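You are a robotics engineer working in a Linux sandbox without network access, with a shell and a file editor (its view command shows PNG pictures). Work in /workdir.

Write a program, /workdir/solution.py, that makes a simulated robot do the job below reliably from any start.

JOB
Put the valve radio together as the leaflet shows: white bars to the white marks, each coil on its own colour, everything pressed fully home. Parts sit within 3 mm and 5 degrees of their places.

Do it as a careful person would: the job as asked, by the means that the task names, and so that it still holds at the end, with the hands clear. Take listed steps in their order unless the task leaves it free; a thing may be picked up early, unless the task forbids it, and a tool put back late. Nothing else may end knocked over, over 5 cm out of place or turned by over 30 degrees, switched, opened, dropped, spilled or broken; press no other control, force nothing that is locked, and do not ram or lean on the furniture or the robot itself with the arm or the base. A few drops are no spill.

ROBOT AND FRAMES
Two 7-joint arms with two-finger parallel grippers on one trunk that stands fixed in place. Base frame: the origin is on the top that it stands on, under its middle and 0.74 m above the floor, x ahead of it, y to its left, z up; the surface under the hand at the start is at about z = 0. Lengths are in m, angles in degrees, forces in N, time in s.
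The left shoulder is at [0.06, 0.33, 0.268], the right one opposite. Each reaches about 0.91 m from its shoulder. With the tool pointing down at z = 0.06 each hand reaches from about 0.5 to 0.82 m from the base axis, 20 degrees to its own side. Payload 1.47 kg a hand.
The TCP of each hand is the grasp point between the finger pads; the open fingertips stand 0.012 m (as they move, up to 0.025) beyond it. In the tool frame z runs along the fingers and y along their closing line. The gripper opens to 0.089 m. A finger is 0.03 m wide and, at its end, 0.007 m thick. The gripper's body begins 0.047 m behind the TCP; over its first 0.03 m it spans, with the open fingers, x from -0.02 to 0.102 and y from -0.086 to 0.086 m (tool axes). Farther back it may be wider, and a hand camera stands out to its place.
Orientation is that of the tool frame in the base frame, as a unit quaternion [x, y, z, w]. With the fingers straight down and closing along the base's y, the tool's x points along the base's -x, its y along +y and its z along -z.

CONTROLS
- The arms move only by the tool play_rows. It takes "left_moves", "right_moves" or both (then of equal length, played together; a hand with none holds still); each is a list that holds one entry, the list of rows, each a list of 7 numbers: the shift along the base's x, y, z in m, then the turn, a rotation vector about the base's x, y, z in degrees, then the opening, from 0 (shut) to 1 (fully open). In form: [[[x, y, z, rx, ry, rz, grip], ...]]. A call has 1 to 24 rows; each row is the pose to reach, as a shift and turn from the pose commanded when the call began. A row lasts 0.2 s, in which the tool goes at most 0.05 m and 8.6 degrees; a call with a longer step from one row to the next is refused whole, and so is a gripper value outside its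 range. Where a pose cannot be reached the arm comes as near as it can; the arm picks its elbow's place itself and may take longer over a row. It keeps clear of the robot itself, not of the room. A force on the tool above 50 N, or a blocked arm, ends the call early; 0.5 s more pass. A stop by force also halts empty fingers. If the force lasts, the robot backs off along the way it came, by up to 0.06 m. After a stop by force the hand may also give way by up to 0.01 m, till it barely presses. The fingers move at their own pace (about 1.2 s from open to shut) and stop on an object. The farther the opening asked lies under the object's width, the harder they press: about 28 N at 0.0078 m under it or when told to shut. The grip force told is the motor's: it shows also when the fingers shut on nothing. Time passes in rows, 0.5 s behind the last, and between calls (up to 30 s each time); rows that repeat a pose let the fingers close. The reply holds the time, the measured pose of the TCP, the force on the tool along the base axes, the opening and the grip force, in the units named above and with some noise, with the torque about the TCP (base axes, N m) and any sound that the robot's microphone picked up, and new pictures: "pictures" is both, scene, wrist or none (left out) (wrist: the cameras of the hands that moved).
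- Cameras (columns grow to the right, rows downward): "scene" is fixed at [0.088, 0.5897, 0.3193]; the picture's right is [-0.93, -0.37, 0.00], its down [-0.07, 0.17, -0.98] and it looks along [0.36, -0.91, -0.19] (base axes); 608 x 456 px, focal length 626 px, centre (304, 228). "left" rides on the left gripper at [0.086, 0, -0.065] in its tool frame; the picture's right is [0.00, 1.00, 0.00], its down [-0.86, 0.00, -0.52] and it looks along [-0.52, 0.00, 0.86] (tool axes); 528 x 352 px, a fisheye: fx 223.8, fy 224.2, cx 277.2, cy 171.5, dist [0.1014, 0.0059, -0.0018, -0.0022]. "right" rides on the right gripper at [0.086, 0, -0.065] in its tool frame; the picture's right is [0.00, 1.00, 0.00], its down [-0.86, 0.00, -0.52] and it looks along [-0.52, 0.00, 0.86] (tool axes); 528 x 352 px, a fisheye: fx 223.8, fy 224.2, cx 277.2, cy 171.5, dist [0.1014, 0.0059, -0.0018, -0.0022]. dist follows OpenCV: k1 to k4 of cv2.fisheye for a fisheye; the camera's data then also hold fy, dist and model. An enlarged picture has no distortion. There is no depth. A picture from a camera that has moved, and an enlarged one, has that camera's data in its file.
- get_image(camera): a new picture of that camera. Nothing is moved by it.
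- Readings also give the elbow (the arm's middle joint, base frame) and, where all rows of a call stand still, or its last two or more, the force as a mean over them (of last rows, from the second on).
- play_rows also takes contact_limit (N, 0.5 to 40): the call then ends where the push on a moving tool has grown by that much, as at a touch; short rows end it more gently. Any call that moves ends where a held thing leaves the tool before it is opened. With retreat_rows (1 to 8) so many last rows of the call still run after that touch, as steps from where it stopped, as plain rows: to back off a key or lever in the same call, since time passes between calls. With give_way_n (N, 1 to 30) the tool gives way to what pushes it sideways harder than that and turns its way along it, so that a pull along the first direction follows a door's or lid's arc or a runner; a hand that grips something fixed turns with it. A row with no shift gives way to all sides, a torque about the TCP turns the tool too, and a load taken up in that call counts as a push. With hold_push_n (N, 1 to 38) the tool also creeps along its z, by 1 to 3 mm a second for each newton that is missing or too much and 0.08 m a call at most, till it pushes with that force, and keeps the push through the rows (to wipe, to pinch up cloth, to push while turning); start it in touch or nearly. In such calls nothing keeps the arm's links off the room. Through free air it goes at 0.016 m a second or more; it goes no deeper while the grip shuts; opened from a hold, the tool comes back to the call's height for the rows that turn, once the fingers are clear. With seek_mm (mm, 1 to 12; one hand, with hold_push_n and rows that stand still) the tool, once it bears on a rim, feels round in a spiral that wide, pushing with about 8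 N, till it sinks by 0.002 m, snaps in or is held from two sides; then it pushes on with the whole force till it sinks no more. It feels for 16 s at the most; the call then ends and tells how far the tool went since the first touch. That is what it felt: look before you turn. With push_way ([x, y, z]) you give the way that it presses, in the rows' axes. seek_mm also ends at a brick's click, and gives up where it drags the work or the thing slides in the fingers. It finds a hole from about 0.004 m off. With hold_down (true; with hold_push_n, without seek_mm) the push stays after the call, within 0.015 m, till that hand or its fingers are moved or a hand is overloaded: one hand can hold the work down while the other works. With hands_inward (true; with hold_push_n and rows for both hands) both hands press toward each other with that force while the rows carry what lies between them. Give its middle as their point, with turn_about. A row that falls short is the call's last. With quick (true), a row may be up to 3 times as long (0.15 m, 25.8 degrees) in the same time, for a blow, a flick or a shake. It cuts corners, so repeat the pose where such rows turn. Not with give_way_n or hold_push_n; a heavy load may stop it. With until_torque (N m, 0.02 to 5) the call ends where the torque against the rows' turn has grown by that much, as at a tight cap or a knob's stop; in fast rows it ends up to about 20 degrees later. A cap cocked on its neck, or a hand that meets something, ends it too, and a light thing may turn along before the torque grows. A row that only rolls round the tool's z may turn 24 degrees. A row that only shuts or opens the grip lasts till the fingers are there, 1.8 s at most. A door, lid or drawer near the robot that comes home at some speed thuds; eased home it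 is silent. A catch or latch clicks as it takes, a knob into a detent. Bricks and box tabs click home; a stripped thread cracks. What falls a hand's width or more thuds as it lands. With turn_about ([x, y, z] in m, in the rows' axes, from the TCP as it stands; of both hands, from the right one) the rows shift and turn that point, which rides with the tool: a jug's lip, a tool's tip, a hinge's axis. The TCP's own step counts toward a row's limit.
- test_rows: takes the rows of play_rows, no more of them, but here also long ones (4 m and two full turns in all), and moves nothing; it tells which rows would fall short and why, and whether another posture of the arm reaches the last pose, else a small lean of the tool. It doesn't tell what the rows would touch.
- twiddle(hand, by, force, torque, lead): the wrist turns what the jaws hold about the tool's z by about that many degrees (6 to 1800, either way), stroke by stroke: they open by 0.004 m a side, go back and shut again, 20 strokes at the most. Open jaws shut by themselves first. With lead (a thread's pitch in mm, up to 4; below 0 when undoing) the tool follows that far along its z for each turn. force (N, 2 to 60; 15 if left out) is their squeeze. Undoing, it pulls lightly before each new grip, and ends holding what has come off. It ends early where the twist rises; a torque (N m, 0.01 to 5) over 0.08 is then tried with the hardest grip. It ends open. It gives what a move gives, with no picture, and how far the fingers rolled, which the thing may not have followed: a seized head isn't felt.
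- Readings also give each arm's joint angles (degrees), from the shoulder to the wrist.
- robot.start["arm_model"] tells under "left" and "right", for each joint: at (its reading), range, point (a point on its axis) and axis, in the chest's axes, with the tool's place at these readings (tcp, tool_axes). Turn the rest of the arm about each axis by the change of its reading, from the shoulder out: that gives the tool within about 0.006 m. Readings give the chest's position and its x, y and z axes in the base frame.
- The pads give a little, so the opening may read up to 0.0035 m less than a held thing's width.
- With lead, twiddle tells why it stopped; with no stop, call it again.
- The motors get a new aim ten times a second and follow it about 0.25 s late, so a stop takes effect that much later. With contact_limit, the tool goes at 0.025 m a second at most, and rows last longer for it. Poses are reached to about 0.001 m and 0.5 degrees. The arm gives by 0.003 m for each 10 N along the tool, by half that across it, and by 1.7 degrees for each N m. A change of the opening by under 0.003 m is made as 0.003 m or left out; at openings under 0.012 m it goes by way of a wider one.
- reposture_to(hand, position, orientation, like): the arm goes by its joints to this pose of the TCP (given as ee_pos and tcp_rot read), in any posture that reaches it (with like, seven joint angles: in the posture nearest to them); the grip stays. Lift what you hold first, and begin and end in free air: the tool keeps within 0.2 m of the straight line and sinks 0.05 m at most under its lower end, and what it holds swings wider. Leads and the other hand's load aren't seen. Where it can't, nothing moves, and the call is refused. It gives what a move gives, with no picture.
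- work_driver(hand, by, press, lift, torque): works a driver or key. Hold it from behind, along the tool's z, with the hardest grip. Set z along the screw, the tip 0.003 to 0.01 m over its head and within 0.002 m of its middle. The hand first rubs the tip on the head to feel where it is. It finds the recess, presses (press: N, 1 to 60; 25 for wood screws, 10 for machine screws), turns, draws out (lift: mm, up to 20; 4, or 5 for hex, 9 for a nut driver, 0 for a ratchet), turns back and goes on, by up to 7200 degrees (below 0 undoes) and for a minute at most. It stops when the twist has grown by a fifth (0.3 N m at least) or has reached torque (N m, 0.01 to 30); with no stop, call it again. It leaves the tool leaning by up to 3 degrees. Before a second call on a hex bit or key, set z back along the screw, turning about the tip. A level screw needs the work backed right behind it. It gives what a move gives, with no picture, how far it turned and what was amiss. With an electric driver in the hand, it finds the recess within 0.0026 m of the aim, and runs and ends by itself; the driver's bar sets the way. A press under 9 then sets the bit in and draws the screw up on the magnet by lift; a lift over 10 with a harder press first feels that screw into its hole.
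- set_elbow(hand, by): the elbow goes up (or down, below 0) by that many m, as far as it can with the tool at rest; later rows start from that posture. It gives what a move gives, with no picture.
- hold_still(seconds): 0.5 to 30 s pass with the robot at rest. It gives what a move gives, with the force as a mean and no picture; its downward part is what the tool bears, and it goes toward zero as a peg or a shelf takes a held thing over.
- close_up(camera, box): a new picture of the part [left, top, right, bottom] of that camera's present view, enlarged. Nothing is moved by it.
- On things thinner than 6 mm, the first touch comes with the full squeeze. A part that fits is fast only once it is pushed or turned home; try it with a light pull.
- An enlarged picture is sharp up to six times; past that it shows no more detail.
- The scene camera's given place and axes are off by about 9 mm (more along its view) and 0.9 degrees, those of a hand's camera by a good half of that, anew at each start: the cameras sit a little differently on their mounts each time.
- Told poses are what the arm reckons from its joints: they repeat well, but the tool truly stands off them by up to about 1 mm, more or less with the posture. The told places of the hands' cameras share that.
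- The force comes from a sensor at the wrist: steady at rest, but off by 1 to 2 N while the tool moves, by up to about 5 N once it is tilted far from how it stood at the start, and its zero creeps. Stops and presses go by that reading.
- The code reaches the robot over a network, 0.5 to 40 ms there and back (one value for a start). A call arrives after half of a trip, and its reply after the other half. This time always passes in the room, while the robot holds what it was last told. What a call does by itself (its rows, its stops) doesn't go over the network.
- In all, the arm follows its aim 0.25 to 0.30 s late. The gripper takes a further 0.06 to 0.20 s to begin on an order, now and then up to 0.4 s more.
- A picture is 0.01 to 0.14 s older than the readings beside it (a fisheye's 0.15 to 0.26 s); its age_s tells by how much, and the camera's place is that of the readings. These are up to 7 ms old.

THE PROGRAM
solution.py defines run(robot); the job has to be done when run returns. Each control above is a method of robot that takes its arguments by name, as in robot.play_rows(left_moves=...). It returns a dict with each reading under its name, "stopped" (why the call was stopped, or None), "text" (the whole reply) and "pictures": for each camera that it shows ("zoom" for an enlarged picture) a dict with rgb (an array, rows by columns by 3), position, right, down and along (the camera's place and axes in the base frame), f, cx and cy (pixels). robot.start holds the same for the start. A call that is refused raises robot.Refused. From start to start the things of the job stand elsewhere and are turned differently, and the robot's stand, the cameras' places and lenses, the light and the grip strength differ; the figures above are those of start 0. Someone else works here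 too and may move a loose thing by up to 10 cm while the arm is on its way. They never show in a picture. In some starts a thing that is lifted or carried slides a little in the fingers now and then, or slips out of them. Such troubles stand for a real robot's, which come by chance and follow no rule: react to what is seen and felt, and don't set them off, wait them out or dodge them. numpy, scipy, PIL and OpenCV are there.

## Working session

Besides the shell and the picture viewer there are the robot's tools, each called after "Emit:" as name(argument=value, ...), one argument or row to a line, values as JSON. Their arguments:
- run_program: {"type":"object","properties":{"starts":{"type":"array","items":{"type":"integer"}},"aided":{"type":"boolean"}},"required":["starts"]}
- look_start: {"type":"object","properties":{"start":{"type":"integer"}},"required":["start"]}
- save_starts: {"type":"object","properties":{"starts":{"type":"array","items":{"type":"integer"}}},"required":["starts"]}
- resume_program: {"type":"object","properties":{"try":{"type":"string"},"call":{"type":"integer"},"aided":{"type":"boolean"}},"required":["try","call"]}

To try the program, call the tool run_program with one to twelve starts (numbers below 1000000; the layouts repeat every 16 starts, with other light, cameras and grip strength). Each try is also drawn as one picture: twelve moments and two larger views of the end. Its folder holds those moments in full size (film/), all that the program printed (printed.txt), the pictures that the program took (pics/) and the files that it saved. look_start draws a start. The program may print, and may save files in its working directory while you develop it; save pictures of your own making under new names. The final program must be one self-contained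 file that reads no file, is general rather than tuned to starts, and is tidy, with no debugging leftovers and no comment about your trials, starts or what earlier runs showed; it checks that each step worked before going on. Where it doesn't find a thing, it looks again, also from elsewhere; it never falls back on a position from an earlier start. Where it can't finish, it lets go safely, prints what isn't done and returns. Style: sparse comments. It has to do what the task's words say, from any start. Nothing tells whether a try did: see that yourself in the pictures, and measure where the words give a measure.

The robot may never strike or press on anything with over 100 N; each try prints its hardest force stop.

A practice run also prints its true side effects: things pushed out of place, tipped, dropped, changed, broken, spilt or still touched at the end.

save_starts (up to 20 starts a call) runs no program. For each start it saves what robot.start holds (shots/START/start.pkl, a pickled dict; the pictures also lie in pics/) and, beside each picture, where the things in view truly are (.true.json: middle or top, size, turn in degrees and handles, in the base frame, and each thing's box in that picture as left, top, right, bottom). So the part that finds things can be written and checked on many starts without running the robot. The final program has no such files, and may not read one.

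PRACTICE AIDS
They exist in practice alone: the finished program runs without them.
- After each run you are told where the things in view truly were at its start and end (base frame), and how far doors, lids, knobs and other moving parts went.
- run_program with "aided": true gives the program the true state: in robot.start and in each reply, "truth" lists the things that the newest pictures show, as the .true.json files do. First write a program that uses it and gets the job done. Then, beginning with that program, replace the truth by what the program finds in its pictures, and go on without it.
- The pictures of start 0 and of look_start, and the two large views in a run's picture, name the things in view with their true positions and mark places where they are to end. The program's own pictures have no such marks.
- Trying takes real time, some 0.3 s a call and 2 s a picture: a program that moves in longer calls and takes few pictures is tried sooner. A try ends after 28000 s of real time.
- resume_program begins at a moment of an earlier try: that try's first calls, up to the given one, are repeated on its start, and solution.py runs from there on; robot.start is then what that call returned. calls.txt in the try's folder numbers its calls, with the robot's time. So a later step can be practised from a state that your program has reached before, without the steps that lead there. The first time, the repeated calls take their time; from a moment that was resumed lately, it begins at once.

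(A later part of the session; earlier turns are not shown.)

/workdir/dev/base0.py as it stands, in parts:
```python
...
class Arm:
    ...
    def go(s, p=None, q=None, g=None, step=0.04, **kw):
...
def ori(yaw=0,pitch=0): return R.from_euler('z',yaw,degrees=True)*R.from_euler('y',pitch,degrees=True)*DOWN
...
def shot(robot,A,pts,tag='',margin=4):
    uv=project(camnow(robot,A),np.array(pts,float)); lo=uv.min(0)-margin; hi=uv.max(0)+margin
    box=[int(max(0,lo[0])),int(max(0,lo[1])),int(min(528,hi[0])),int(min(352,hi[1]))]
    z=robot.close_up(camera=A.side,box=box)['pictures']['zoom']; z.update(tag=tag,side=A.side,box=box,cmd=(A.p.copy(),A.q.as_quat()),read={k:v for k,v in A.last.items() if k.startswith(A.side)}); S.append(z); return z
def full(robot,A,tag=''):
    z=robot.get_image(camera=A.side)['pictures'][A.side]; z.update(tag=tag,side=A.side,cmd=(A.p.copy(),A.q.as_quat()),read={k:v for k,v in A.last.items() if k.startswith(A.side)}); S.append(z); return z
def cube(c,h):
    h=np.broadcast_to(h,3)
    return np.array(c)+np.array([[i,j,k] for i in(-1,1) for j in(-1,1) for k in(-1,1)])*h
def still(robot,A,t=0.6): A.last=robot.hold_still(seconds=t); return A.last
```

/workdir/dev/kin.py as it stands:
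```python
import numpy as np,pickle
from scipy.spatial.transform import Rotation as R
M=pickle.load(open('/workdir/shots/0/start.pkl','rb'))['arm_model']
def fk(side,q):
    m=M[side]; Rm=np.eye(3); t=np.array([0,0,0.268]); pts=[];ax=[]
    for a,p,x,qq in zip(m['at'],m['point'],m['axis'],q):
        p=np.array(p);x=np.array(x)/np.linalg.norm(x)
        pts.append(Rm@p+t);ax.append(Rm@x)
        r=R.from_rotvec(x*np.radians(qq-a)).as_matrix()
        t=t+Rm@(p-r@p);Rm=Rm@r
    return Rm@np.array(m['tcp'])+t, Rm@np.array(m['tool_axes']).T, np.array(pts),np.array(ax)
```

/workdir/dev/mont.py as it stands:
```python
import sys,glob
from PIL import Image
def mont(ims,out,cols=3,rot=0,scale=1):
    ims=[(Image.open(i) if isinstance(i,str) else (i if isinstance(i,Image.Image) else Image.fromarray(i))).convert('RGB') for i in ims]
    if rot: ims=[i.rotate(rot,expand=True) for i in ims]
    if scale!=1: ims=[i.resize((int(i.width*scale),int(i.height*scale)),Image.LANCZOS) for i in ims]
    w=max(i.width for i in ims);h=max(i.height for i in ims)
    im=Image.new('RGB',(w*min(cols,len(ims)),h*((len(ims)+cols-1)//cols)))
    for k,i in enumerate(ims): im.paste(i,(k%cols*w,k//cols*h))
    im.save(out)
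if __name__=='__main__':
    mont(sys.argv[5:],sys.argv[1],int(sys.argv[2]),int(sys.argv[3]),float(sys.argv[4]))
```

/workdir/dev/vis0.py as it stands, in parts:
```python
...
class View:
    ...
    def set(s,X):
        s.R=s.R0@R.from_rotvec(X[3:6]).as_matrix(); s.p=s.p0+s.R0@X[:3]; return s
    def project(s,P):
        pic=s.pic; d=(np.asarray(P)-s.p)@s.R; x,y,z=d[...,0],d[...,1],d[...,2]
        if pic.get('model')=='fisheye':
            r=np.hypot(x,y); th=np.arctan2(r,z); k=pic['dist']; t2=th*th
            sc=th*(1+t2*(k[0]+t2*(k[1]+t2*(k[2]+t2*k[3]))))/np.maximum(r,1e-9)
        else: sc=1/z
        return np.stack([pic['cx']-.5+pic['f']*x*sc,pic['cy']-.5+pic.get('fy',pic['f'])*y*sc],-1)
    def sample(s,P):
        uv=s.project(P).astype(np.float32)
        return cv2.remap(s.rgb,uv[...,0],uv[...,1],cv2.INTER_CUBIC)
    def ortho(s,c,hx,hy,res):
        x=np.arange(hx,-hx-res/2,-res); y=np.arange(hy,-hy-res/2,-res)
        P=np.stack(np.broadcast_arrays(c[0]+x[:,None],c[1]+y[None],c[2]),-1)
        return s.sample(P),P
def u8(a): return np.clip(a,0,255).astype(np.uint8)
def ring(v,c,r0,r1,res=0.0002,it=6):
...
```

View /workdir/v/a.png

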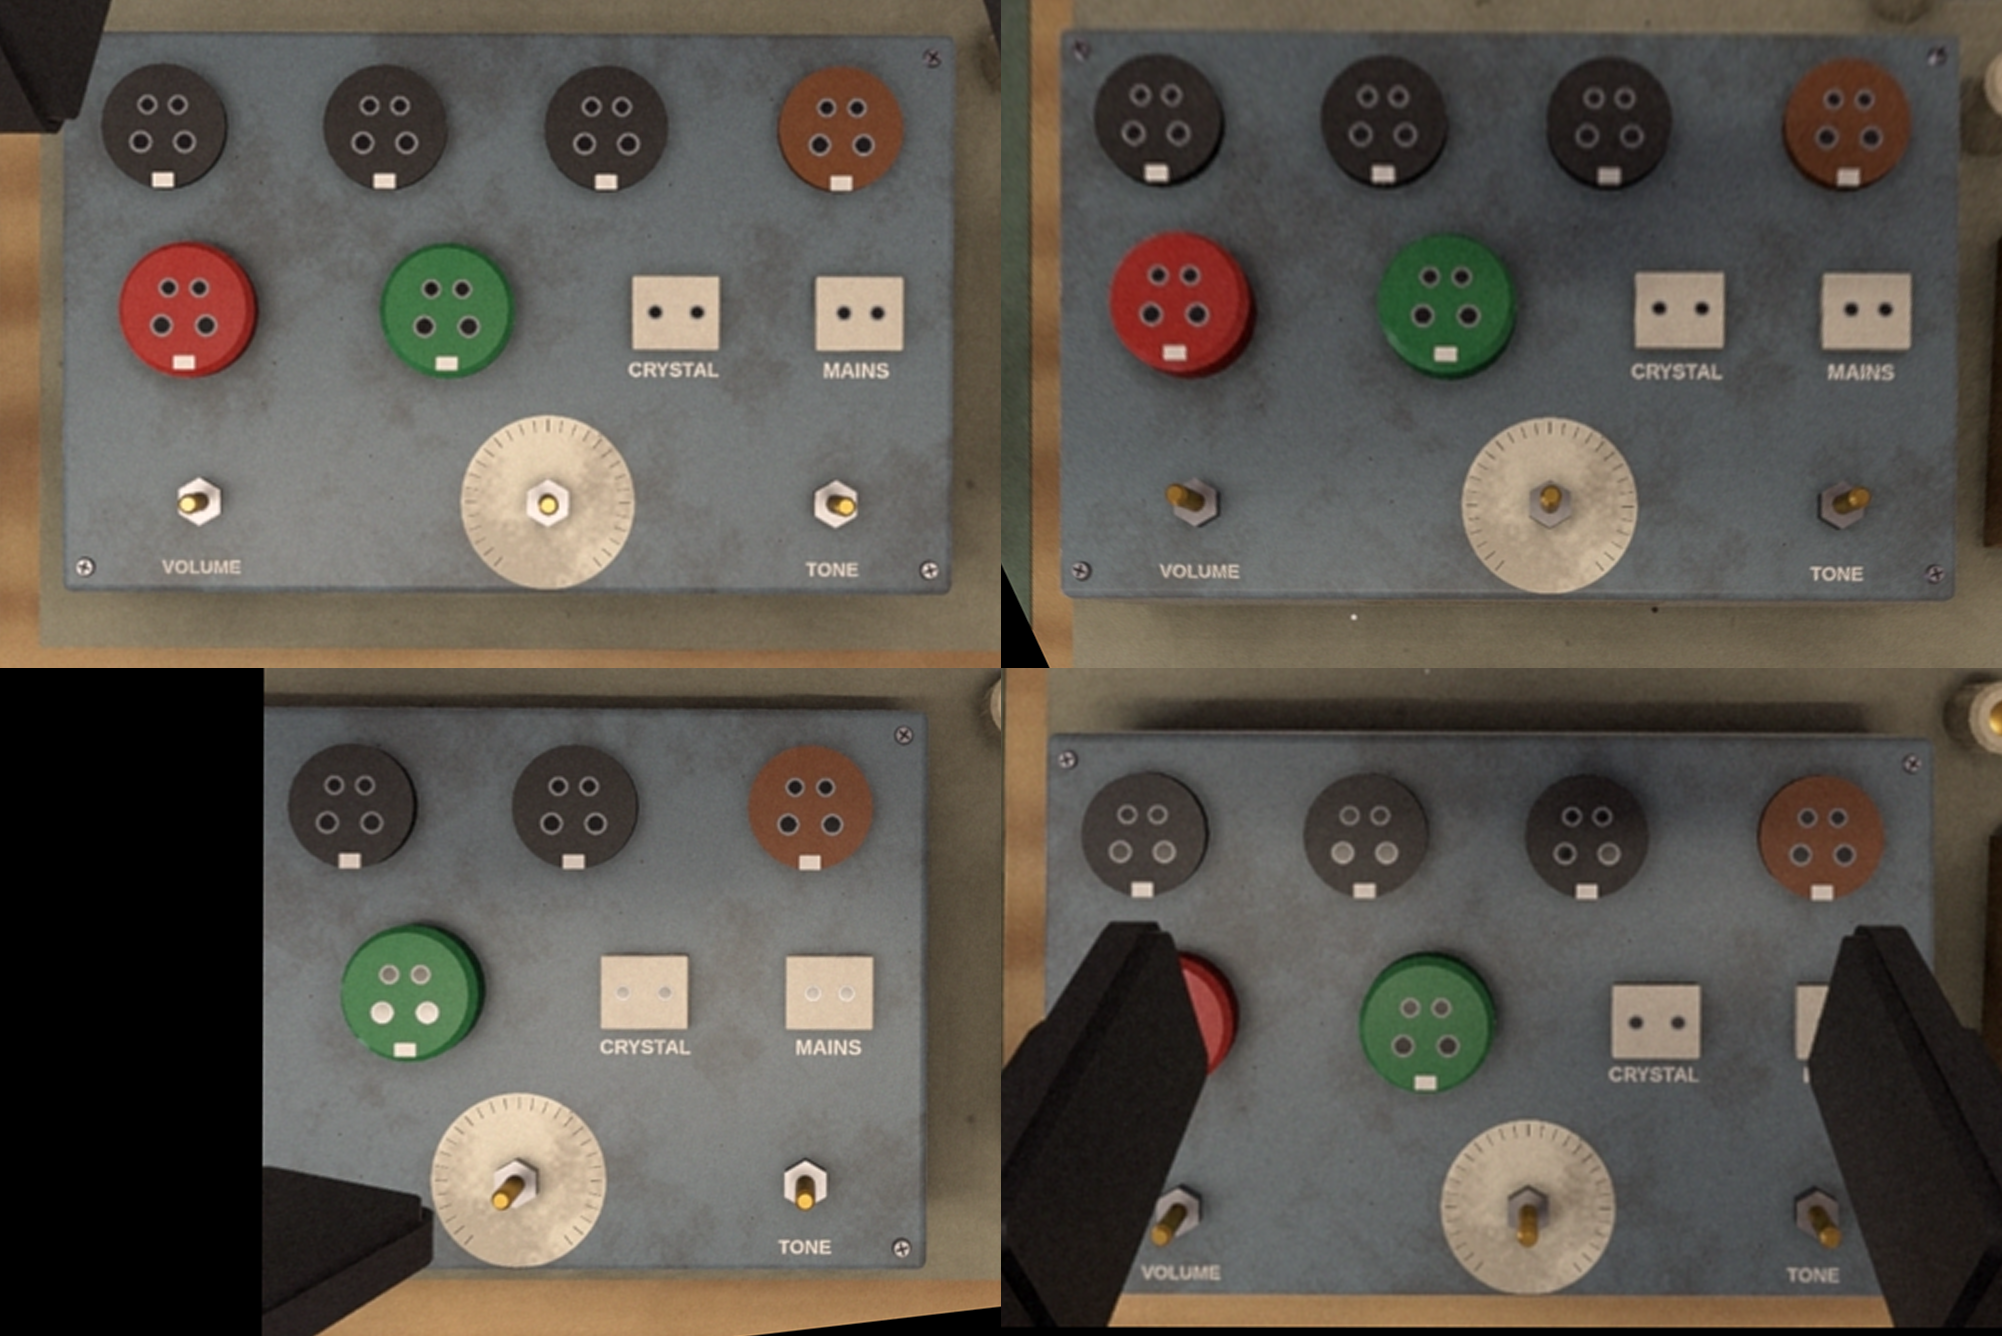

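```bash
cd /workdir; cat > dev/ba.py <<'EOF'
import sys;sys.path.insert(0,'dev')
from vis0 import *
S=[z for z in pickle.load(open('runs/005_start0/S.pkl','rb')) if z['tag']=='chassis']
px=[(148,104),(178,104),(141,141),(178,141),(369,105),(400,105),(365,142),(406,142),(591,106),(622,106),(585,143),(629,143),(827,107),(857,107),(819,145),(863,145),(169,288),(199,288),(161,325),(206,325),(431,289),(462,289),(424,326),(469,326),(655,312),(697,312),(844,313),(877,313)]
px[3]=(185,141);px[6]=(363,142)
C=np.array([0.323,-0.065,0])
H=np.array([[(312-r)*.0003,(507-c)*.0003,0.043] for c,r in px]); H[16:24,2]=0.047
V=[View(z) for z in S]
g=lambda im: cv2.GaussianBlur(im,(0,0),1)-cv2.GaussianBlur(im,(0,0),8)
T=g(V[3].ortho([0.323+0.1-312*.0003,-0.065+.15-507*.0003,0.043],0.085,0.135,0.0005)[0])
X=np.zeros(6)
for rnd in range(2):
  obs=[]
  for i,v in enumerate(V):
    v.set(X)
    if rnd==0:
        im=g(v.ortho([0.323,-0.065,0.043],0.105,0.155,0.0005)[0])
        m=cv2.matchTemplate(im,T,cv2.TM_CCORR); r,c=np.unravel_index(m.argmax(),m.shape); off=np.array([(40-r)*.0005,(40-c)*.0005,0])
    else: off=0
    for j,h in enumerate(H):
        c,t=ring(v,C+h+off,0.0005,0.0045)
        if t<0.1: obs.append((i,j,*v.project(c),t))
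  obs=np.array(obs); I=obs[:,0].astype(int);J=obs[:,1].astype(int)
  def res(p,full=False):
    X=p[:6];Hh=p[9:9+84].reshape(-1,3);N=p[93:].reshape(-1,6);out=[]
    for i,v in enumerate(V):
        v.set(X); v.p=v.p+N[i,:3]; v.R=R.from_rotvec(N[i,3:]).as_matrix()@v.R
        c=np.array([v.pic['cx'],v.pic['cy']])
        out.append((((v.project(C+Hh[J[I==i]])-c)*(1+p[6])+c+p[7:9]-obs[I==i,2:4])/0.1).ravel())
    if full: return out
    return np.concatenate(out+[(N/[5e-4,5e-4,5e-4,1e-3,1e-3,1e-3]).ravel(),p[7:9]])
  s=least_squares(res,np.r_[X,0,0,0,H.ravel(),np.zeros(6*len(V))],loss='soft_l1',x_scale='jac'); p=s.x; X=p[:6];H=p[9:93].reshape(-1,3)
  print(len(obs),np.median(obs[:,4]),X[:3]*1e3,np.degrees(X[3:]),p[6:9],[round(float(np.sqrt(np.mean(o**2))*.1),2) for o in res(p,True)])
print((H*1e3).round(2).reshape(7,12)); N=p[93:].reshape(-1,6); print(np.c_[N[:,:3]*1e3,np.degrees(N[:,3:])].round(2))
pickle.dump((X,H,N),open('dev/ba.pkl','wb'))
EOF
python3 dev/ba.py
```

```text
331 0.01355713068004756 [ 3.2377 -3.9742 -0.4902] [ 0.3479 -0.036  -0.1804] [0.0008 0.0995 0.173 ] [0.02, 0.02, 0.03, 0.02, 0.03, 0.09, 0.05, 0.04, 0.35, 0.03, 3.57, 0.04, 0.02, 0.03]
331 0.013490018809995433 [ 3.1912 -3.9287 -0.4239] [ 0.3553 -0.0366 -0.1938] [0.0005 0.0458 0.2006] [0.02, 0.02, 0.03, 0.02, 0.03, 0.1, 0.05, 0.03, 0.41, 0.03, 0.04, 0.04, 3.56, 0.03]
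[[  61.39  107.9    45.74   61.38   98.87   45.73   50.38  109.9    45.74   50.36   96.89   45.71]
 [  61.32   41.94   45.62   61.29   32.9    45.62   50.29   43.92   45.68   50.29   30.93   45.6 ]
 [  61.24  -24.03   45.51   61.23  -33.05   45.49   50.24  -22.03   45.53   50.22  -35.02   45.5 ]
 [  61.18  -93.98   45.39   61.18 -103.01   45.34   50.19  -92.01   45.37   50.17 -105.     45.29]
 [   6.41   99.91   50.76    6.39   90.9    50.73   -4.59  101.91   50.76   -4.6    88.91   50.75]
 [   6.33   22.98   50.61    6.32   13.96   50.6    -4.66   24.97   50.63   -4.69   11.99   50.6 ]
 [   0.29  -43.22   45.48    0.26  -55.7    45.43    0.21  -99.43   45.39    0.2  -109.44   45.36]]
[[ 0.06  0.13 -0.13  0.01  0.02 -0.02]
 [-0.1   0.21  0.    0.01  0.01 -0.  ]
 [-0.07  0.06 -0.06  0.01  0.02 -0.02]
 [ 0.02 -0.14 -0.05  0.01 -0.   -0.01]
 [-0.04 -0.07  0.22  0.02 -0.01 -0.01]
 [-0.05  0.16  0.17 -0.06  0.01 -0.02]
 [ 0.08  0.03  0.21  0.   -0.01  0.02]
 [-0.19 -0.17  0.03  0.02  0.02  0.01]
 [-0.15  0.03  0.02  0.02  0.01  0.02]
 [ 0.14  0.12 -0.1  -0.02  0.01  0.01]
 [ 0.09  0.06 -0.1  -0.02 -0.02  0.01]
 [-0.02  0.01 -0.06 -0.01 -0.02  0.02]
 [ 0.08 -0.21  0.08  0.01 -0.02  0.  ]
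 [ 0.14 -0.25 -0.23 -0.02 -0.01 -0.  ]]
```

```bash
cd /workdir; python3 -c "
import sys;sys.path.insert(0,'dev')
from kin import *
np.set_printoptions(precision=4,suppress=True)
for s in ('right','left'):
    t,Rm,p,a=fk(s,[0]*7); print(t);print(Rm);print(np.c_[p,a])
"
```

```text
[-0.041  -0.33    1.1502]
[[-1.     -0.0002 -0.    ]
 [ 0.0002 -1.     -0.0001]
 [-0.     -0.0001  1.    ]]
[[ 0.06   -0.33    0.268   0.      0.      1.    ]
 [ 0.06   -0.33    0.268   0.      1.      0.    ]
 [ 0.06   -0.33    0.5611 -0.0001  0.      1.    ]
 [ 0.1125 -0.3299  0.561   0.      1.      0.0001]
 [ 0.035  -0.33    0.9035 -0.0001 -0.0001  1.    ]
 [ 0.035  -0.33    0.9035  0.0001  1.      0.0001]
 [-0.041  -0.33    1.0004 -0.     -0.0001  1.    ]]
[-0.0409  0.33    1.1503]
[[-1.     -0.0002 -0.    ]
 [ 0.0002 -1.     -0.    ]
 [-0.     -0.      1.    ]]
[[ 0.06    0.33    0.268   0.      0.     -1.    ]
 [ 0.06    0.33    0.268   0.      1.      0.    ]
 [ 0.06    0.33    0.5611 -0.      0.     -1.    ]
 [ 0.1125  0.33    0.561   0.0002  1.      0.    ]
 [ 0.035   0.33    0.9036  0.0001 -0.     -1.    ]
 [ 0.035   0.33    0.9036  0.0002  1.      0.    ]
 [-0.0409  0.33    1.0005  0.      0.     -1.    ]]
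```

```bash
cd /workdir; cat > dev/kin2.py <<'EOF'
import numpy as np
def rz(a):
    a=np.radians(a);c,s=np.cos(a),np.sin(a);return np.array([[c,-s,0],[s,c,0],[0,0,1]])
def ry(a):
    a=np.radians(a);c,s=np.cos(a),np.sin(a);return np.array([[c,0,s],[0,1,0],[-s,0,c]])
SG={'right':np.ones(7),'left':np.array([-1,1,-1,1,-1,1,-1.])}
SH={'right':np.array([0.06,-0.33,0.268]),'left':np.array([0.06,0.33,0.268])}
UP=np.array([0.0525,0,0.293]);FO=np.array([-0.0775,0,0.3425]);WR=np.array([-0.076,0,0.2468])
LO=np.array([-175,-116,-175,-3,-175,-95,-175]);HI=np.array([175,118,175,181,175,178,175])
def frames(side,q):
    q=np.array(q)*SG[side];S=SH[side]
    R1=rz(q[0]);R2=R1@ry(q[1]);R3=R2@rz(q[2]);E=S+R3@UP;R4=R3@ry(q[3]);W=E+R4@FO;R5=R4@rz(q[4]);R6=R5@ry(q[5]);T=W+R6@WR
    return [(R1,S),(R2,S),(R3,E),(R4,E),(R5,W),(R6,W),(R6@rz(q[6]+180),T)]
def ik(side,p,Rt,q7s=np.arange(-172,173,4.),m=3):
    out=[];a,b=np.linalg.norm(UP),np.linalg.norm(FO)
    for q7 in q7s:
        R6=Rt@rz(-180-q7);d=p-R6@WR-SH[side];c=(d@d-a*a-b*b)/(2*a*b)
        if abs(c)>1: continue
        q4=np.degrees(np.arccos(c)+np.arctan2(UP[0],UP[2])-np.arctan2(FO[0],FO[2]))
        e=ry(-q4)@UP+FO;d6=R6.T@d;h=np.hypot(d6[0],d6[2])
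        if abs(e[2])>h: continue
        for sg in(1,-1):
            q6=np.degrees(-np.arctan2(d6[0],d6[2])+sg*np.arccos(e[2]/h));v=ry(q6)@d6
            q5=np.degrees(np.arctan2(0,e[0])-np.arctan2(v[1],v[0]))
            R3=R6@ry(-q6)@rz(-q5)@ry(-q4)
            for s2 in(1,-1):
                q=np.array([np.degrees(np.arctan2(s2*R3[1,2],s2*R3[0,2])),s2*np.degrees(np.arccos(np.clip(R3[2,2],-1,1))),np.degrees(np.arctan2(s2*R3[2,1],-s2*R3[2,0])),q4,q5,q6,q7])
                q[[4,5]]=(q[[4,5]]+180)%360-180
                if (q>LO+m).all() and (q<HI-m).all(): out.append(q*SG[side])
    return np.array(out).reshape(-1,7)
CAPS=[(0,[0,0,-0.26],[0,0,-0.09],0.046),(0,[0,0,-0.09],[0,0.0,0],0.05),(0,[0,0,0],[0,0.06,0],0.055),(1,[0,0.075,0],[0,0.06,0.1],0.045),(1,[0,0.05,0.11],[0,0,0.15],0.045),(2,[-0.0525,0,-0.14],[-0.0525,0,-0.07],0.045),(2,[0,0,0],[0,-0.06,0],0.05),(3,[0,-0.09,0],[-0.0775,-0.09,0.125],0.035),(3,[-0.0775,-0.07,0.125],[-0.0775,0,0.125],0.045),(4,[0,0,-0.21],[0,0,-0.1],0.042),(4,[0,0.04,-0.1],[0,0.05,0],0.035),(5,[0,0,0],[-0.076,0,0.0],0.045),(6,[0,0,-0.25],[0,0,-0.09],0.04)]
EOF
python3 - <<'EOF'
import sys;sys.path.insert(0,'dev')
from vis0 import *
from kin2 import *
ims=[]
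for s in (11,15,14,3,12,4):
    d=pickle.load(open(f'shots/{s}/start.pkl','rb')); v=View(d['pictures']['scene']); im=u8(v.rgb).copy()
    for side in ('left','right'):
        F=frames(side,d[side+'_joint angles'])
        if s==11: print(F[6][1]-d[side+'_ee_pos'])
        for k,(i,a,b,r) in enumerate(CAPS):
            m=np.zeros(im.shape[:2],np.uint8); u=np.random.randn(600,3);u*=r/np.linalg.norm(u,axis=1)[:,None]
            P=np.r_[F[i][1]+F[i][0]@a+u,F[i][1]+F[i][0]@b+u]
            if ((P-v.p)@v.R[:,2]).min()<0.05: continue
            h=cv2.convexHull(v.project(P).astype(np.int32)); cv2.polylines(im,[h],True,[(255,0,0),(0,160,0),(0,0,255),(255,0,255),(0,160,160),(200,120,0),(0,0,0)][i],1)
    ims.append(im)
mont(ims,'v/a.png',3)
EOF
```

```text
[ 0.0001 -0.0003  0.0006]
[-0.0003  0.0002 -0.0004]
```

View /workdir/v/a.png

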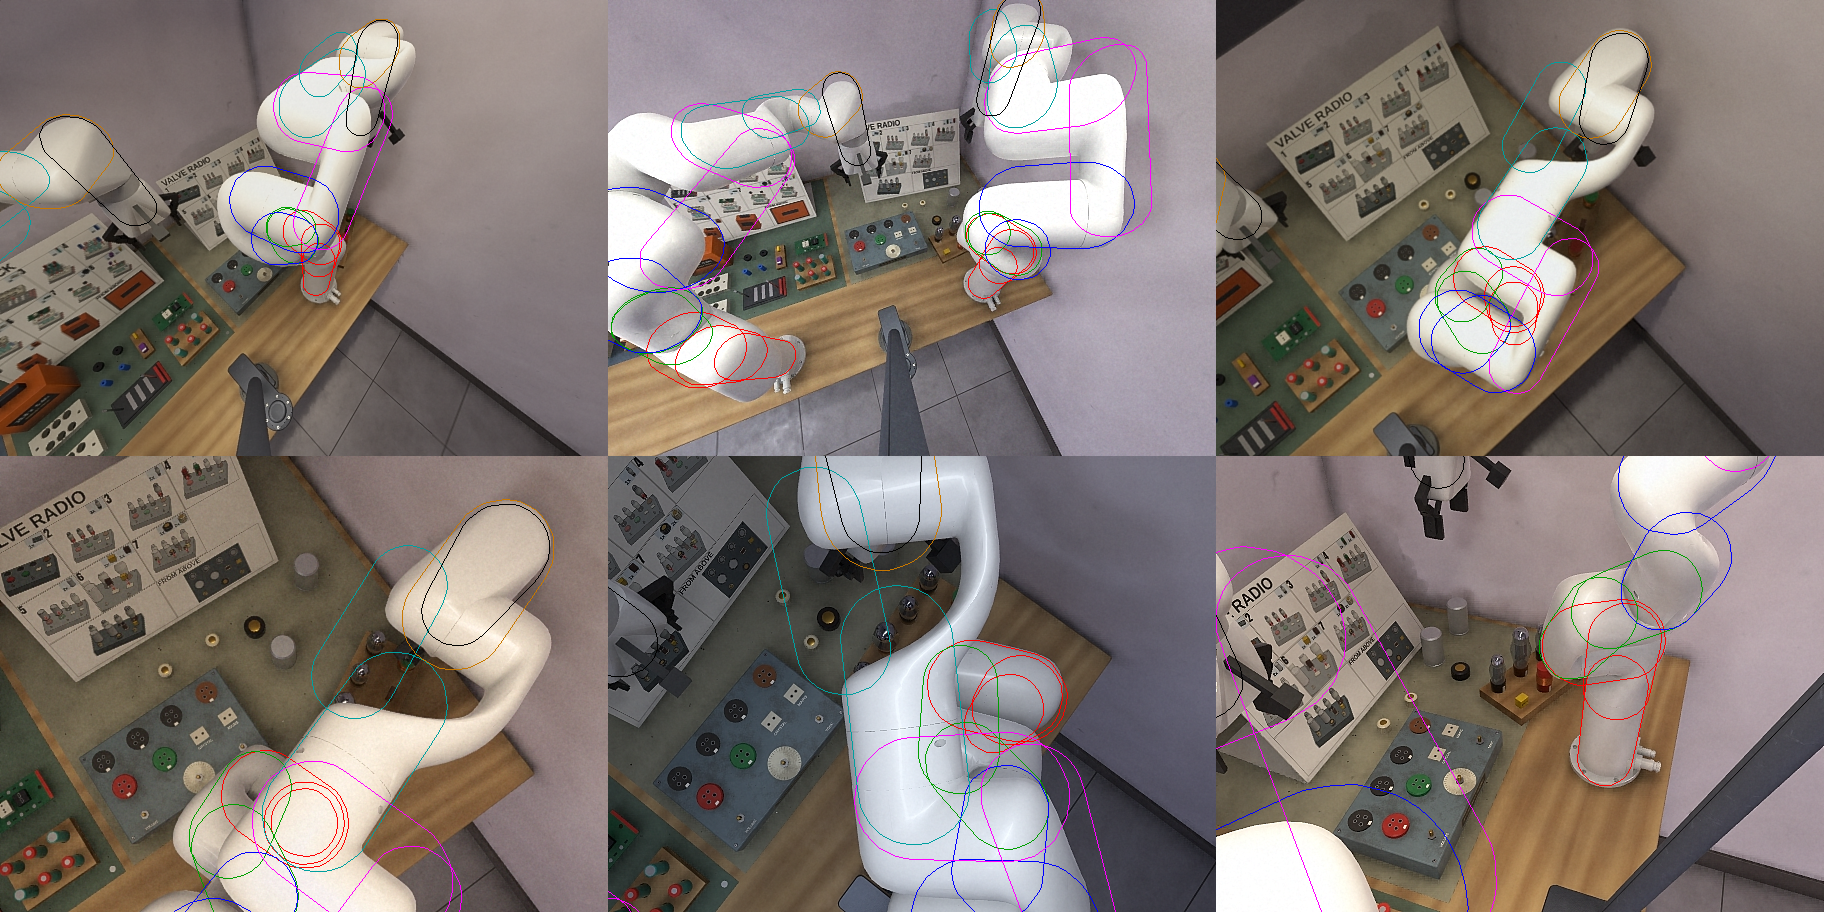

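```bash
cd /workdir; cat >> dev/vis0.py <<'EOF'
def edges(v,P,N,reach,step=0.0001,sm=0.0003):
    t=np.arange(-reach,reach+step/2,step); Q=P[:,None]+N[:,None]*t[None,:,None]
    im=v.sample(Q); im=cv2.GaussianBlur(im,(0,0),sm/step,sigmaY=1.0); g=np.linalg.norm(np.gradient(im,axis=1),axis=-1)
    k=g[:,2:-2].argmax(1)+2; return Q[np.arange(len(P)),k],g[np.arange(len(P)),k]
def circle(v,c,r,reach=0.002):
    c=np.array(c,float); a=np.linspace(0,2*np.pi,120,endpoint=False); N=np.c_[np.cos(a),np.sin(a),0*a]
    for rr in (reach,reach,min(reach,0.001),min(reach,0.0006)):
        Q,w=edges(v,c+r*N,N,rr)
        s=least_squares(lambda p:np.hypot(Q[:,0]-p[0],Q[:,1]-p[1])-p[2],[c[0],c[1],r],loss='cauchy',f_scale=1e-4,x_scale=1e-3); c[:2]=s.x[:2]; r=s.x[2]
    return c,r,np.mean(abs(s.fun)<1.5e-4)
def tri(rays):
    A=np.zeros((3,3));b=np.zeros(3)
    for o,p in rays:
        d=(p-o)/np.linalg.norm(p-o); M=np.eye(3)-np.outer(d,d);A+=M;b+=M@o
    return np.linalg.solve(A,b)
EOF
python3 - <<'EOF'
import sys;sys.path.insert(0,'dev')
from vis0 import *
X=pickle.load(open('dev/ba.pkl','rb'))[0]
S=pickle.load(open('runs/005_start0/S.pkl','rb'))
V=[View(z,X) for z in S if z['tag']=='block'][:4]+[View(z,X) for z in pickle.load(open('runs/003_start0/S.pkl','rb'))[7:8]]
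for n,c,r in (('red',[0.282,-0.326,0.076],0.015),('green',[0.277,-0.45,0.076],0.015),('can',[0.415,-0.368,0.073],0.0185),('bk',[0.41,-0.302,0.019],0.0105),('ck',[0.414,-0.236,0.019],0.0065)):
    for it in range(2):
        o=[(v,*circle(v,c,r,0.0012)) for v in V]; o=[x for x in o if x[3]>0.5 and (abs(x[0].project(c)-264)<240).all()]
        c=tri([(x[0].p,x[1]) for x in o])
    print(n,c*1e3,[(round(x[2]*1e3,2),round(x[3],2)) for x in o])
ims=[u8(1.3*V[1].ortho([0.311,-0.358,0.02],0.07,0.13,0.00025)[0])]
d=pickle.load(open('shots/0/start.pkl','rb'))
ims.append(u8(1.3*View(d['pictures']['right'],X).ortho([0.5,-0.35,0.0],0.3,0.3,0.001)[0]))
mont(ims,'v/a.png',2)
V=[View(z,X) for z in S if z['tag']=='chassis']
for y in (0.093,-0.012,-0.099):
    c=np.array([0.323-0.057,-0.065+y-0.0005,0.0565]); rays=[]
    for v in V:
        cc,t=ring(v,c,0.0012,0.0027)
        if t<0.08: rays.append((v.p,cc))
    print(len(rays),(tri(rays)-[0.323,-0.065,0])*1e3)
print([ (circle(v,[0.323-0.057,-0.065-.0125,0.0406],0.026,0.001)[0]-[0.323,-0.065,0])*1e3 for v in V[:3]],circle(V[0],[0.323-0.057,-0.065-.0125,0.0406],0.026,0.001)[1])
EOF
```

```text
red [ 282.1677 -325.4777   75.9559] [(np.float64(14.91), np.float64(0.98)), (np.float64(15.02), np.float64(1.0)), (np.float64(14.99), np.float64(0.98)), (np.float64(14.89), np.float64(0.98)), (np.float64(14.95), np.float64(1.0))]
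green [ 277.1294 -449.3247   75.7392] [(np.float64(14.96), np.float64(0.9)), (np.float64(14.91), np.float64(1.0)), (np.float64(14.98), np.float64(1.0)), (np.float64(14.91), np.float64(0.9)), (np.float64(14.91), np.float64(1.0))]
can [ 415.8038 -367.3217   73.5528] [(np.float64(18.98), np.float64(0.9)), (np.float64(18.97), np.float64(0.98)), (np.float64(18.95), np.float64(1.0)), (np.float64(18.95), np.float64(0.95))]
bk [ 410.9629 -300.8154   18.469 ] [(np.float64(10.62), np.float64(0.89)), (np.float64(10.43), np.float64(1.0)), (np.float64(10.22), np.float64(1.0)), (np.float64(9.9), np.float64(0.8))]
ck [ 414.8055 -235.7513   19.2629] [(np.float64(5.66), np.float64(0.91)), (np.float64(5.94), np.float64(0.72)), (np.float64(6.13), np.float64(0.82)), (np.float64(6.17), np.float64(0.77))]
4 [-56.6169  92.7683  55.8995]
7 [-56.6135 -11.2931  56.236 ]
8 [-57.095  -97.2834  54.67  ]
[array([-56.2454, -11.6204,  40.6   ]), array([-56.7483, -11.6682,  40.6   ]), array([-56.1559, -11.5889,  40.6   ])] 0.02639592370323057
```

View /workdir/v/a.png

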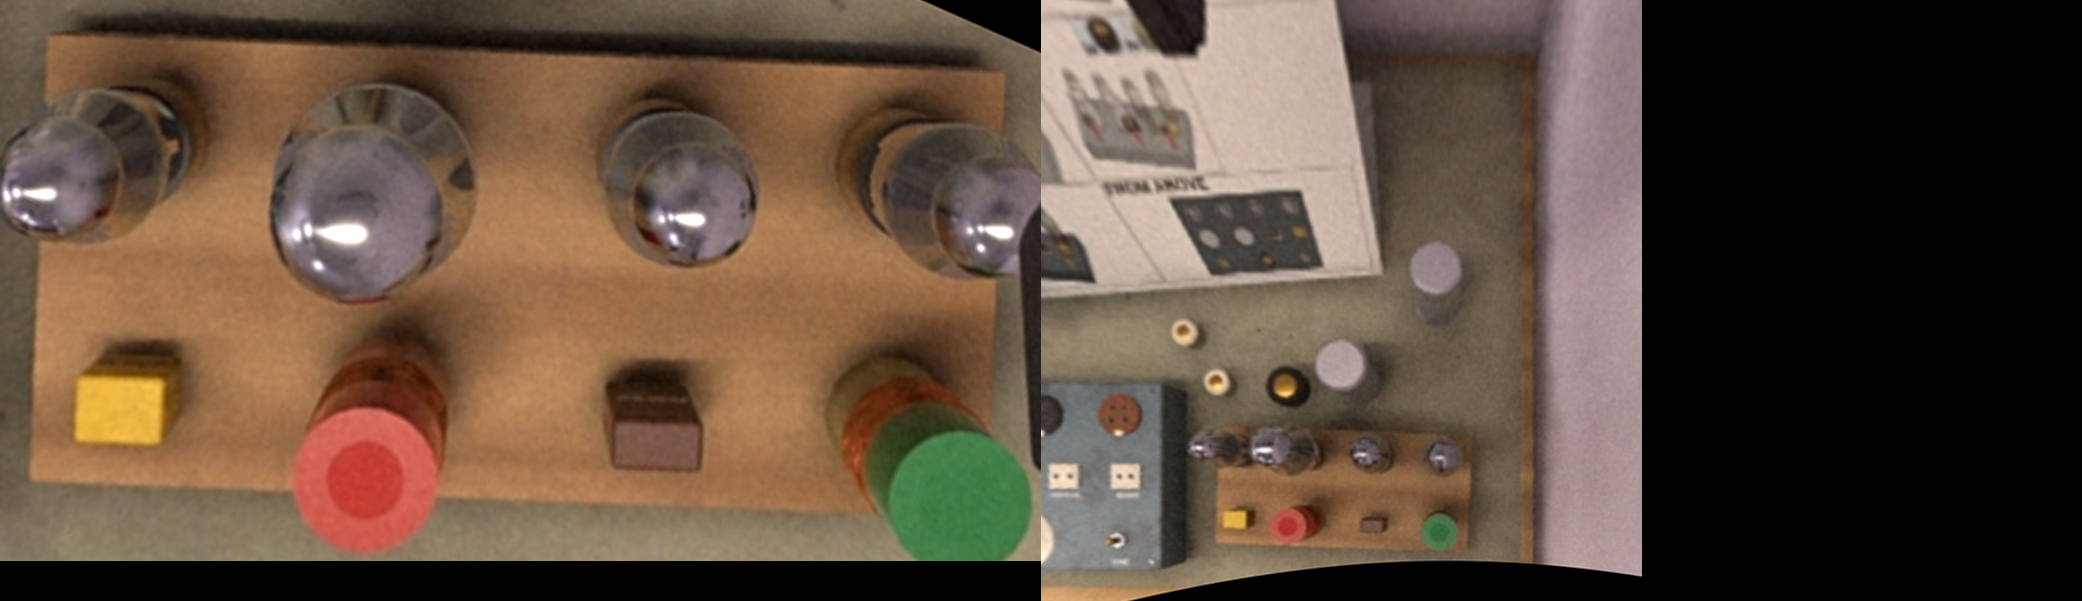

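```bash
cd /workdir; python3 - <<'EOF'
s=open('dev/kin2.py').read()
s=s[:s.index('CAPS=')]+'''CAPS=[(0,[0,0,-0.26],[0,0,-0.09],0.046),(0,[0,0,-0.09],[0,0.0,0],0.048),(0,[0,0,0],[0,0.075,0],0.052),(1,[0,0.09,0],[0,0.08,0.1],0.04),(1,[0,0.07,0.11],[0,0,0.15],0.045),(2,[-0.0525,0,-0.14],[-0.0525,0,-0.07],0.045),(2,[0,0,0],[0,-0.07,0],0.048),(3,[0,-0.085,0],[-0.0775,-0.075,0.12],0.034),(3,[-0.0775,-0.06,0.125],[-0.0775,0,0.125],0.043),(4,[0,0,-0.21],[0,0,-0.14],0.042),(4,[0,-0.03,-0.11],[0,-0.07,-0.06],0.025),(4,[0,-0.07,-0.06],[0,-0.06,0],0.03),(4,[0,-0.05,0],[0,0,0],0.04),(5,[0,0,0],[-0.076,0,0.0],0.042),(6,[0,0,-0.25],[0,0,-0.09],0.04)]
def spheres(side,q):
    F=frames(side,q); t=np.linspace(0,1,4)[:,None]
    return np.concatenate([F[i][1]+(np.array(a)*(1-t)+t*b)@F[i][0].T for i,a,b,r in CAPS]),np.repeat([c[3] for c in CAPS],4),np.repeat([c[0] for c in CAPS],4)
'''
open('dev/kin2.py','w').write(s)
EOF
cat dev/base0.py dev/kin2.py > dev/base1.py; cat >> dev/base1.py <<'EOF'
LOG=open('log.txt','w')
def log(*a): print(*a,file=LOG,flush=True)
def brief(o,side='right'):
    extra=[l for l in o['text'].split('\n') if not l.startswith(('left_','right_','chest','time')) and 'joints allow' not in l]
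    return f"t={o['time']} p={o[side+'_ee_pos']} F={o[side+'_contact_force']} T={o[side+'_ft_torque']} w={o[side+'_width']} g={o[side+'_grip_force']} {extra}"
def jump(A,p,q):
    Q=ik(A.side,np.array(p,float),q.as_matrix(),np.arange(-170,171,2.))
    def cost(x):
        P,r,_=spheres(A.side,x); x=x*SG[A.side]
        return abs(x[2])+abs(x[4])+5000*max(0,-0.51-(P[:,1]-r).min())
    b=min(Q,key=cost); t=time.time()
    o=A.r.reposture_to(hand=A.side,position=[float(v) for v in p],orientation=[float(v) for v in q.as_quat()],like=[float(v) for v in b])
    A.p,A.q,A.last=np.array(p,float),q,o
    if VERB: log('jump',np.round(p,4),b.round(0),np.round(o[A.side+'_joint angles']-b),brief(o,A.side))
    return o
VERB=True
RED=np.array([0.28217,-0.32548,0]);U=np.array([0.0407,0.9992,0]);Bk=np.array([0.9992,-0.0407,0]);Z=np.array([0,0,1.]);BY=-2.33
C=np.array([0.3233,-0.0655,0])
EOF
cp dev/base1.py solution.py; cat >> solution.py <<'EOF'
def run(robot):
  try:
    global VERB
    L=Arm(robot,'left'); A=Arm(robot,'right')
    for yaw,pitch,d in ((0,0,0.2),(0,25,0.22),(80,0,0.22),(90,30,0.22),(150,0,0.22)):
        q=ori(yaw,pitch); cam=C+0.04*Z-d*q.apply([-0.518,0,0.855]); p=cam-q.apply([0.086,0,-0.065])
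        jump(L,p,q); still(robot,L)
        shot(robot,L,cube(C+0.04*Z,[0.085,0.135,0]),'chassis')
    jump(L,[0.36,0.03,0.21],ori(-90,-59))
    SHOW=np.array([0.36,-0.13,0.2])
    for yaw in (-90,-180):
        jump(A,SHOW-0.05*Z,ori(yaw,0))
        for g in ((1,) if yaw==-90 else (1,0.6,0.3,0)):
            A.go(g=g); o=still(robot,A,1.5); log(g,brief(o)); shot(robot,L,cube(SHOW,[0.1,0,0.09]),f'grip {yaw} {g}'); S[-1]['other']=full(robot,A,f'own {g}')
    for name,P,z,w in (('v1',RED+0.062*(U+Bk),0.083,0.045),('big',RED+0.062*Bk,0.10,0.055),('red',RED,0.072,0.042),('plug',RED+0.062*U,0.05,0.03),('xtal',RED-0.064*U,0.058,0.025),('can',np.array([0.4158,-0.3673,0]),0.075,0.056),('ck',np.array([0.4148,-0.2358,0]),0.029,0.036)):
        yaw=-90+BY if name!='ck' else -135
        A.go(g=w/0.089); jump(A,P+0.2*Z,ori(yaw)); VERB=False
        o=A.go(P+(z+0.04)*Z); o=A.go(P+z*Z,contact_limit=8); log(name,brief(o))
        A.go(g=0); o=still(robot,A); log('grip',brief(o))
        o=A.go(P+(z+0.02)*Z,step=0.005); log('lift',brief(o)); A.go(P+0.2*Z)
        jump(A,SHOW,ori(-90)); still(robot,A,1)
        z1=shot(robot,L,cube(SHOW-(z/2-0.01)*Z,[0.02,0,z/2+0.015]),name); z1['other']=shot(robot,A,cube(SHOW-(z/2-0.005)*Z,[0.022,0.015,z/2]),name+' own')
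        jump(A,SHOW,ori(-180)); still(robot,A,1)
        z1=shot(robot,L,cube(SHOW-(z/2-0.01)*Z,[0.02,0,z/2+0.015]),name+' side')
        jump(A,P+0.2*Z,ori(yaw)); still(robot,A); shot(robot,A,cube(P+0.02*Z,[0.03,0.03,0]),name+' hole')
        A.go(P+(z+0.03)*Z); o=A.go(P+z*Z,contact_limit=6,step=0.005); log('back',brief(o))
        A.p=np.array(o['right_ee_pos']) if o['stopped'] else A.p
        A.go(g=w/0.089); A.go(P+0.2*Z)
  finally:
    pickle.dump(S,open('S.pkl','wb'))
EOF
```

```text
(no output)
```

Emit:
run_program(
  starts=[0],
  aided=true,
)

```text
start 0: the program ran to its end; ended at 257 s after 192 calls; force stops 0; side effects: none; picture: runs/006_start0/film.png
truly, at the start (base frame, m): radio chassis middle [0.323, -0.065, 0.028], turned -90.0 degrees; small valve middle [0.346, -0.267, 0.055], turned 88.0 degrees; small valve middle [0.341, -0.392, 0.055], turned 88.0 degrees; small valve middle [0.339, -0.452, 0.055], turned 88.0 degrees; big valve middle [0.344, -0.329, 0.068], turned 88.0 degrees; red coil middle [0.282, -0.326, 0.042], turned 88.0 degrees; green coil middle [0.277, -0.45, 0.042], turned 88.0 degrees; screening can middle [0.415, -0.368, 0.037], turned 90.0 degrees; screening can middle [0.497, -0.447, 0.037], turned 92.0 degrees; brown crystal middle [0.279, -0.39, 0.03], turned 88.0 degrees; yellow voltage plug middle [0.284, -0.264, 0.025], turned 88.0 degrees; small cream knob middle [0.414, -0.236, 0.01], turned 113.0 degrees; big black knob middle [0.41, -0.302, 0.01], turned 92.0 degrees; small cream knob middle [0.461, -0.205, 0.01], turned 63.0 degrees; leaflet middle [0.604, -0.177, 0.133], turned -86.0 degrees; teal cell middle [0.316, 0.158, 0.038], turned 10.0 degrees
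truly, at the end (base frame, m): radio chassis middle [0.323, -0.065, 0.028], turned -90.0 degrees; small valve middle [0.347, -0.266, 0.055], turned 87.0 degrees; small valve middle [0.341, -0.392, 0.055], turned 88.0 degrees; small valve middle [0.339, -0.452, 0.055], turned 88.0 degrees; big valve middle [0.344, -0.328, 0.068], turned 82.0 degrees; red coil middle [0.283, -0.326, 0.042], turned 94.0 degrees; green coil middle [0.277, -0.45, 0.042], turned 88.0 degrees; screening can middle [0.416, -0.368, 0.037], turned 90.0 degrees; screening can middle [0.497, -0.447, 0.037], turned 92.0 degrees; brown crystal middle [0.28, -0.389, 0.03], turned 87.0 degrees; yellow voltage plug middle [0.285, -0.264, 0.025], turned 87.0 degrees; small cream knob middle [0.414, -0.236, 0.01], turned 113.0 degrees; big black knob middle [0.41, -0.302, 0.01], turned 92.0 degrees; small cream knob middle [0.461, -0.205, 0.01], turned 63.0 degrees; teal cell middle [0.316, 0.158, 0.038], turned 10.0 degrees; leaflet middle [0.604, -0.177, 0.133], turned -86.0 degrees
.2823, -0.39, 0.0636]
right_tcp_rot: [0.722, 0.692, 0.005, 0.007]
right_contact_force: [-0.9, 0.2, 1.5]
right_ft_torque: [-0.03, -0.16, 0.0]
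right_width: 0.0248
right_grip_force: 0.4
right_joint angles: [-12.1, -32.0, -4.4, 176.8, -4.0, 34.1, -100.2]
right_elbow: [-0.049, -0.311, 0.544]
right joints allow a turn about the tool's z of: [200.0, -120.0]
chest position: [-0.0, -0.0, 0.2681]
chest axes: [[1.0, 0.0, 0.0], [0.0, 1.0, 0.0], [0.0, 0.0, 1.0]]
stopped in row 2 (right hand): the force on the tool changed by as much as was asked; the commanded pose now lies on the row's line, as far along as the tool got
STOP time: 193.7
left_ee_pos: [0.3603, 0.0297, 0.21]
left_tcp_rot: [0.616, 0.614, -0.348, 0.349]
left_contact_force: [0.0, 0.0, -0.2]
left_ft_torque: [-0.04, 0.0, 0.0]
left_width: 0.0888
left_grip_force: 0.1
left_joint angles: [100.2, -54.9, -74.7, 159.3, 7.1, 11.4, 103.8]
left_elbow: [0.151, 0.5491, 0.4481]
right_ee_pos: [0.28, -0.3895, 0.068]
right_tcp_rot: [0.722, 0.691, 0.0, 0.0]
right_contact_force: [-0.2, -0.6, 1.0]
right_ft_torque: [0.08, -0.06, 0.0]
right_width: 0.012
right_grip_force: 27.6
right_joint angles: [-12.1, -33.2, -4.2, 176.1, -3.8, 37.0, -100.1]
right_elbow: [-0.0549, -0.3089, 0.5419]
right joints allow a turn about the tool's z of: [200.0, -120.0]
chest position: [-0.0, -0.0, 0.2681]
chest axes: [[1.0, 0.0, 0.0], [0.0, 1.0, 0.0], [0.0, 0.0, 1.0]]
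stopped in row 6 (right hand): the force on the tool changed by as much as was asked; the commanded pose now lies on the row's line, as far along as the tool got
STOP time: 224.5
left_ee_pos: [0.3603, 0.0298, 0.21]
left_tcp_rot: [0.616, 0.614, -0.348, 0.349]
left_contact_force: [0.1, 0.0, -0.2]
left_ft_torque: [-0.03, -0.01, -0.01]
left_width: 0.0888
left_grip_force: 0.0
left_joint angles: [100.2, -54.9, -74.7, 159.3, 7.1, 11.4, 103.7]
left_elbow: [0.151, 0.5491, 0.4481]
right_ee_pos: [0.4158, -0.3669, 0.0808]
right_tcp_rot: [0.722, 0.692, -0.001, 0.001]
right_contact_force: [-0.6, -0.1, 1.2]
right_ft_torque: [0.01, 0.01, 0.0]
right_width: 0.0456
right_grip_force: 26.6
right_joint angles: [-7.1, -5.8, 1.2, 151.0, 0.1, 34.8, -93.5]
right_elbow: [0.0829, -0.3321, 0.565]
right joints allow a turn about the tool's z of: [270.0, -80.0]
chest position: [-0.0, -0.0, 0.2681]
chest axes: [[1.0, 0.0, 0.0], [0.0, 1.0, 0.0], [0.0, 0.0, 1.0]]
stopped in row 7 (right hand): the force on the tool changed by as much as was asked; the commanded pose now lies on the row's line, as far along as the tool got
```

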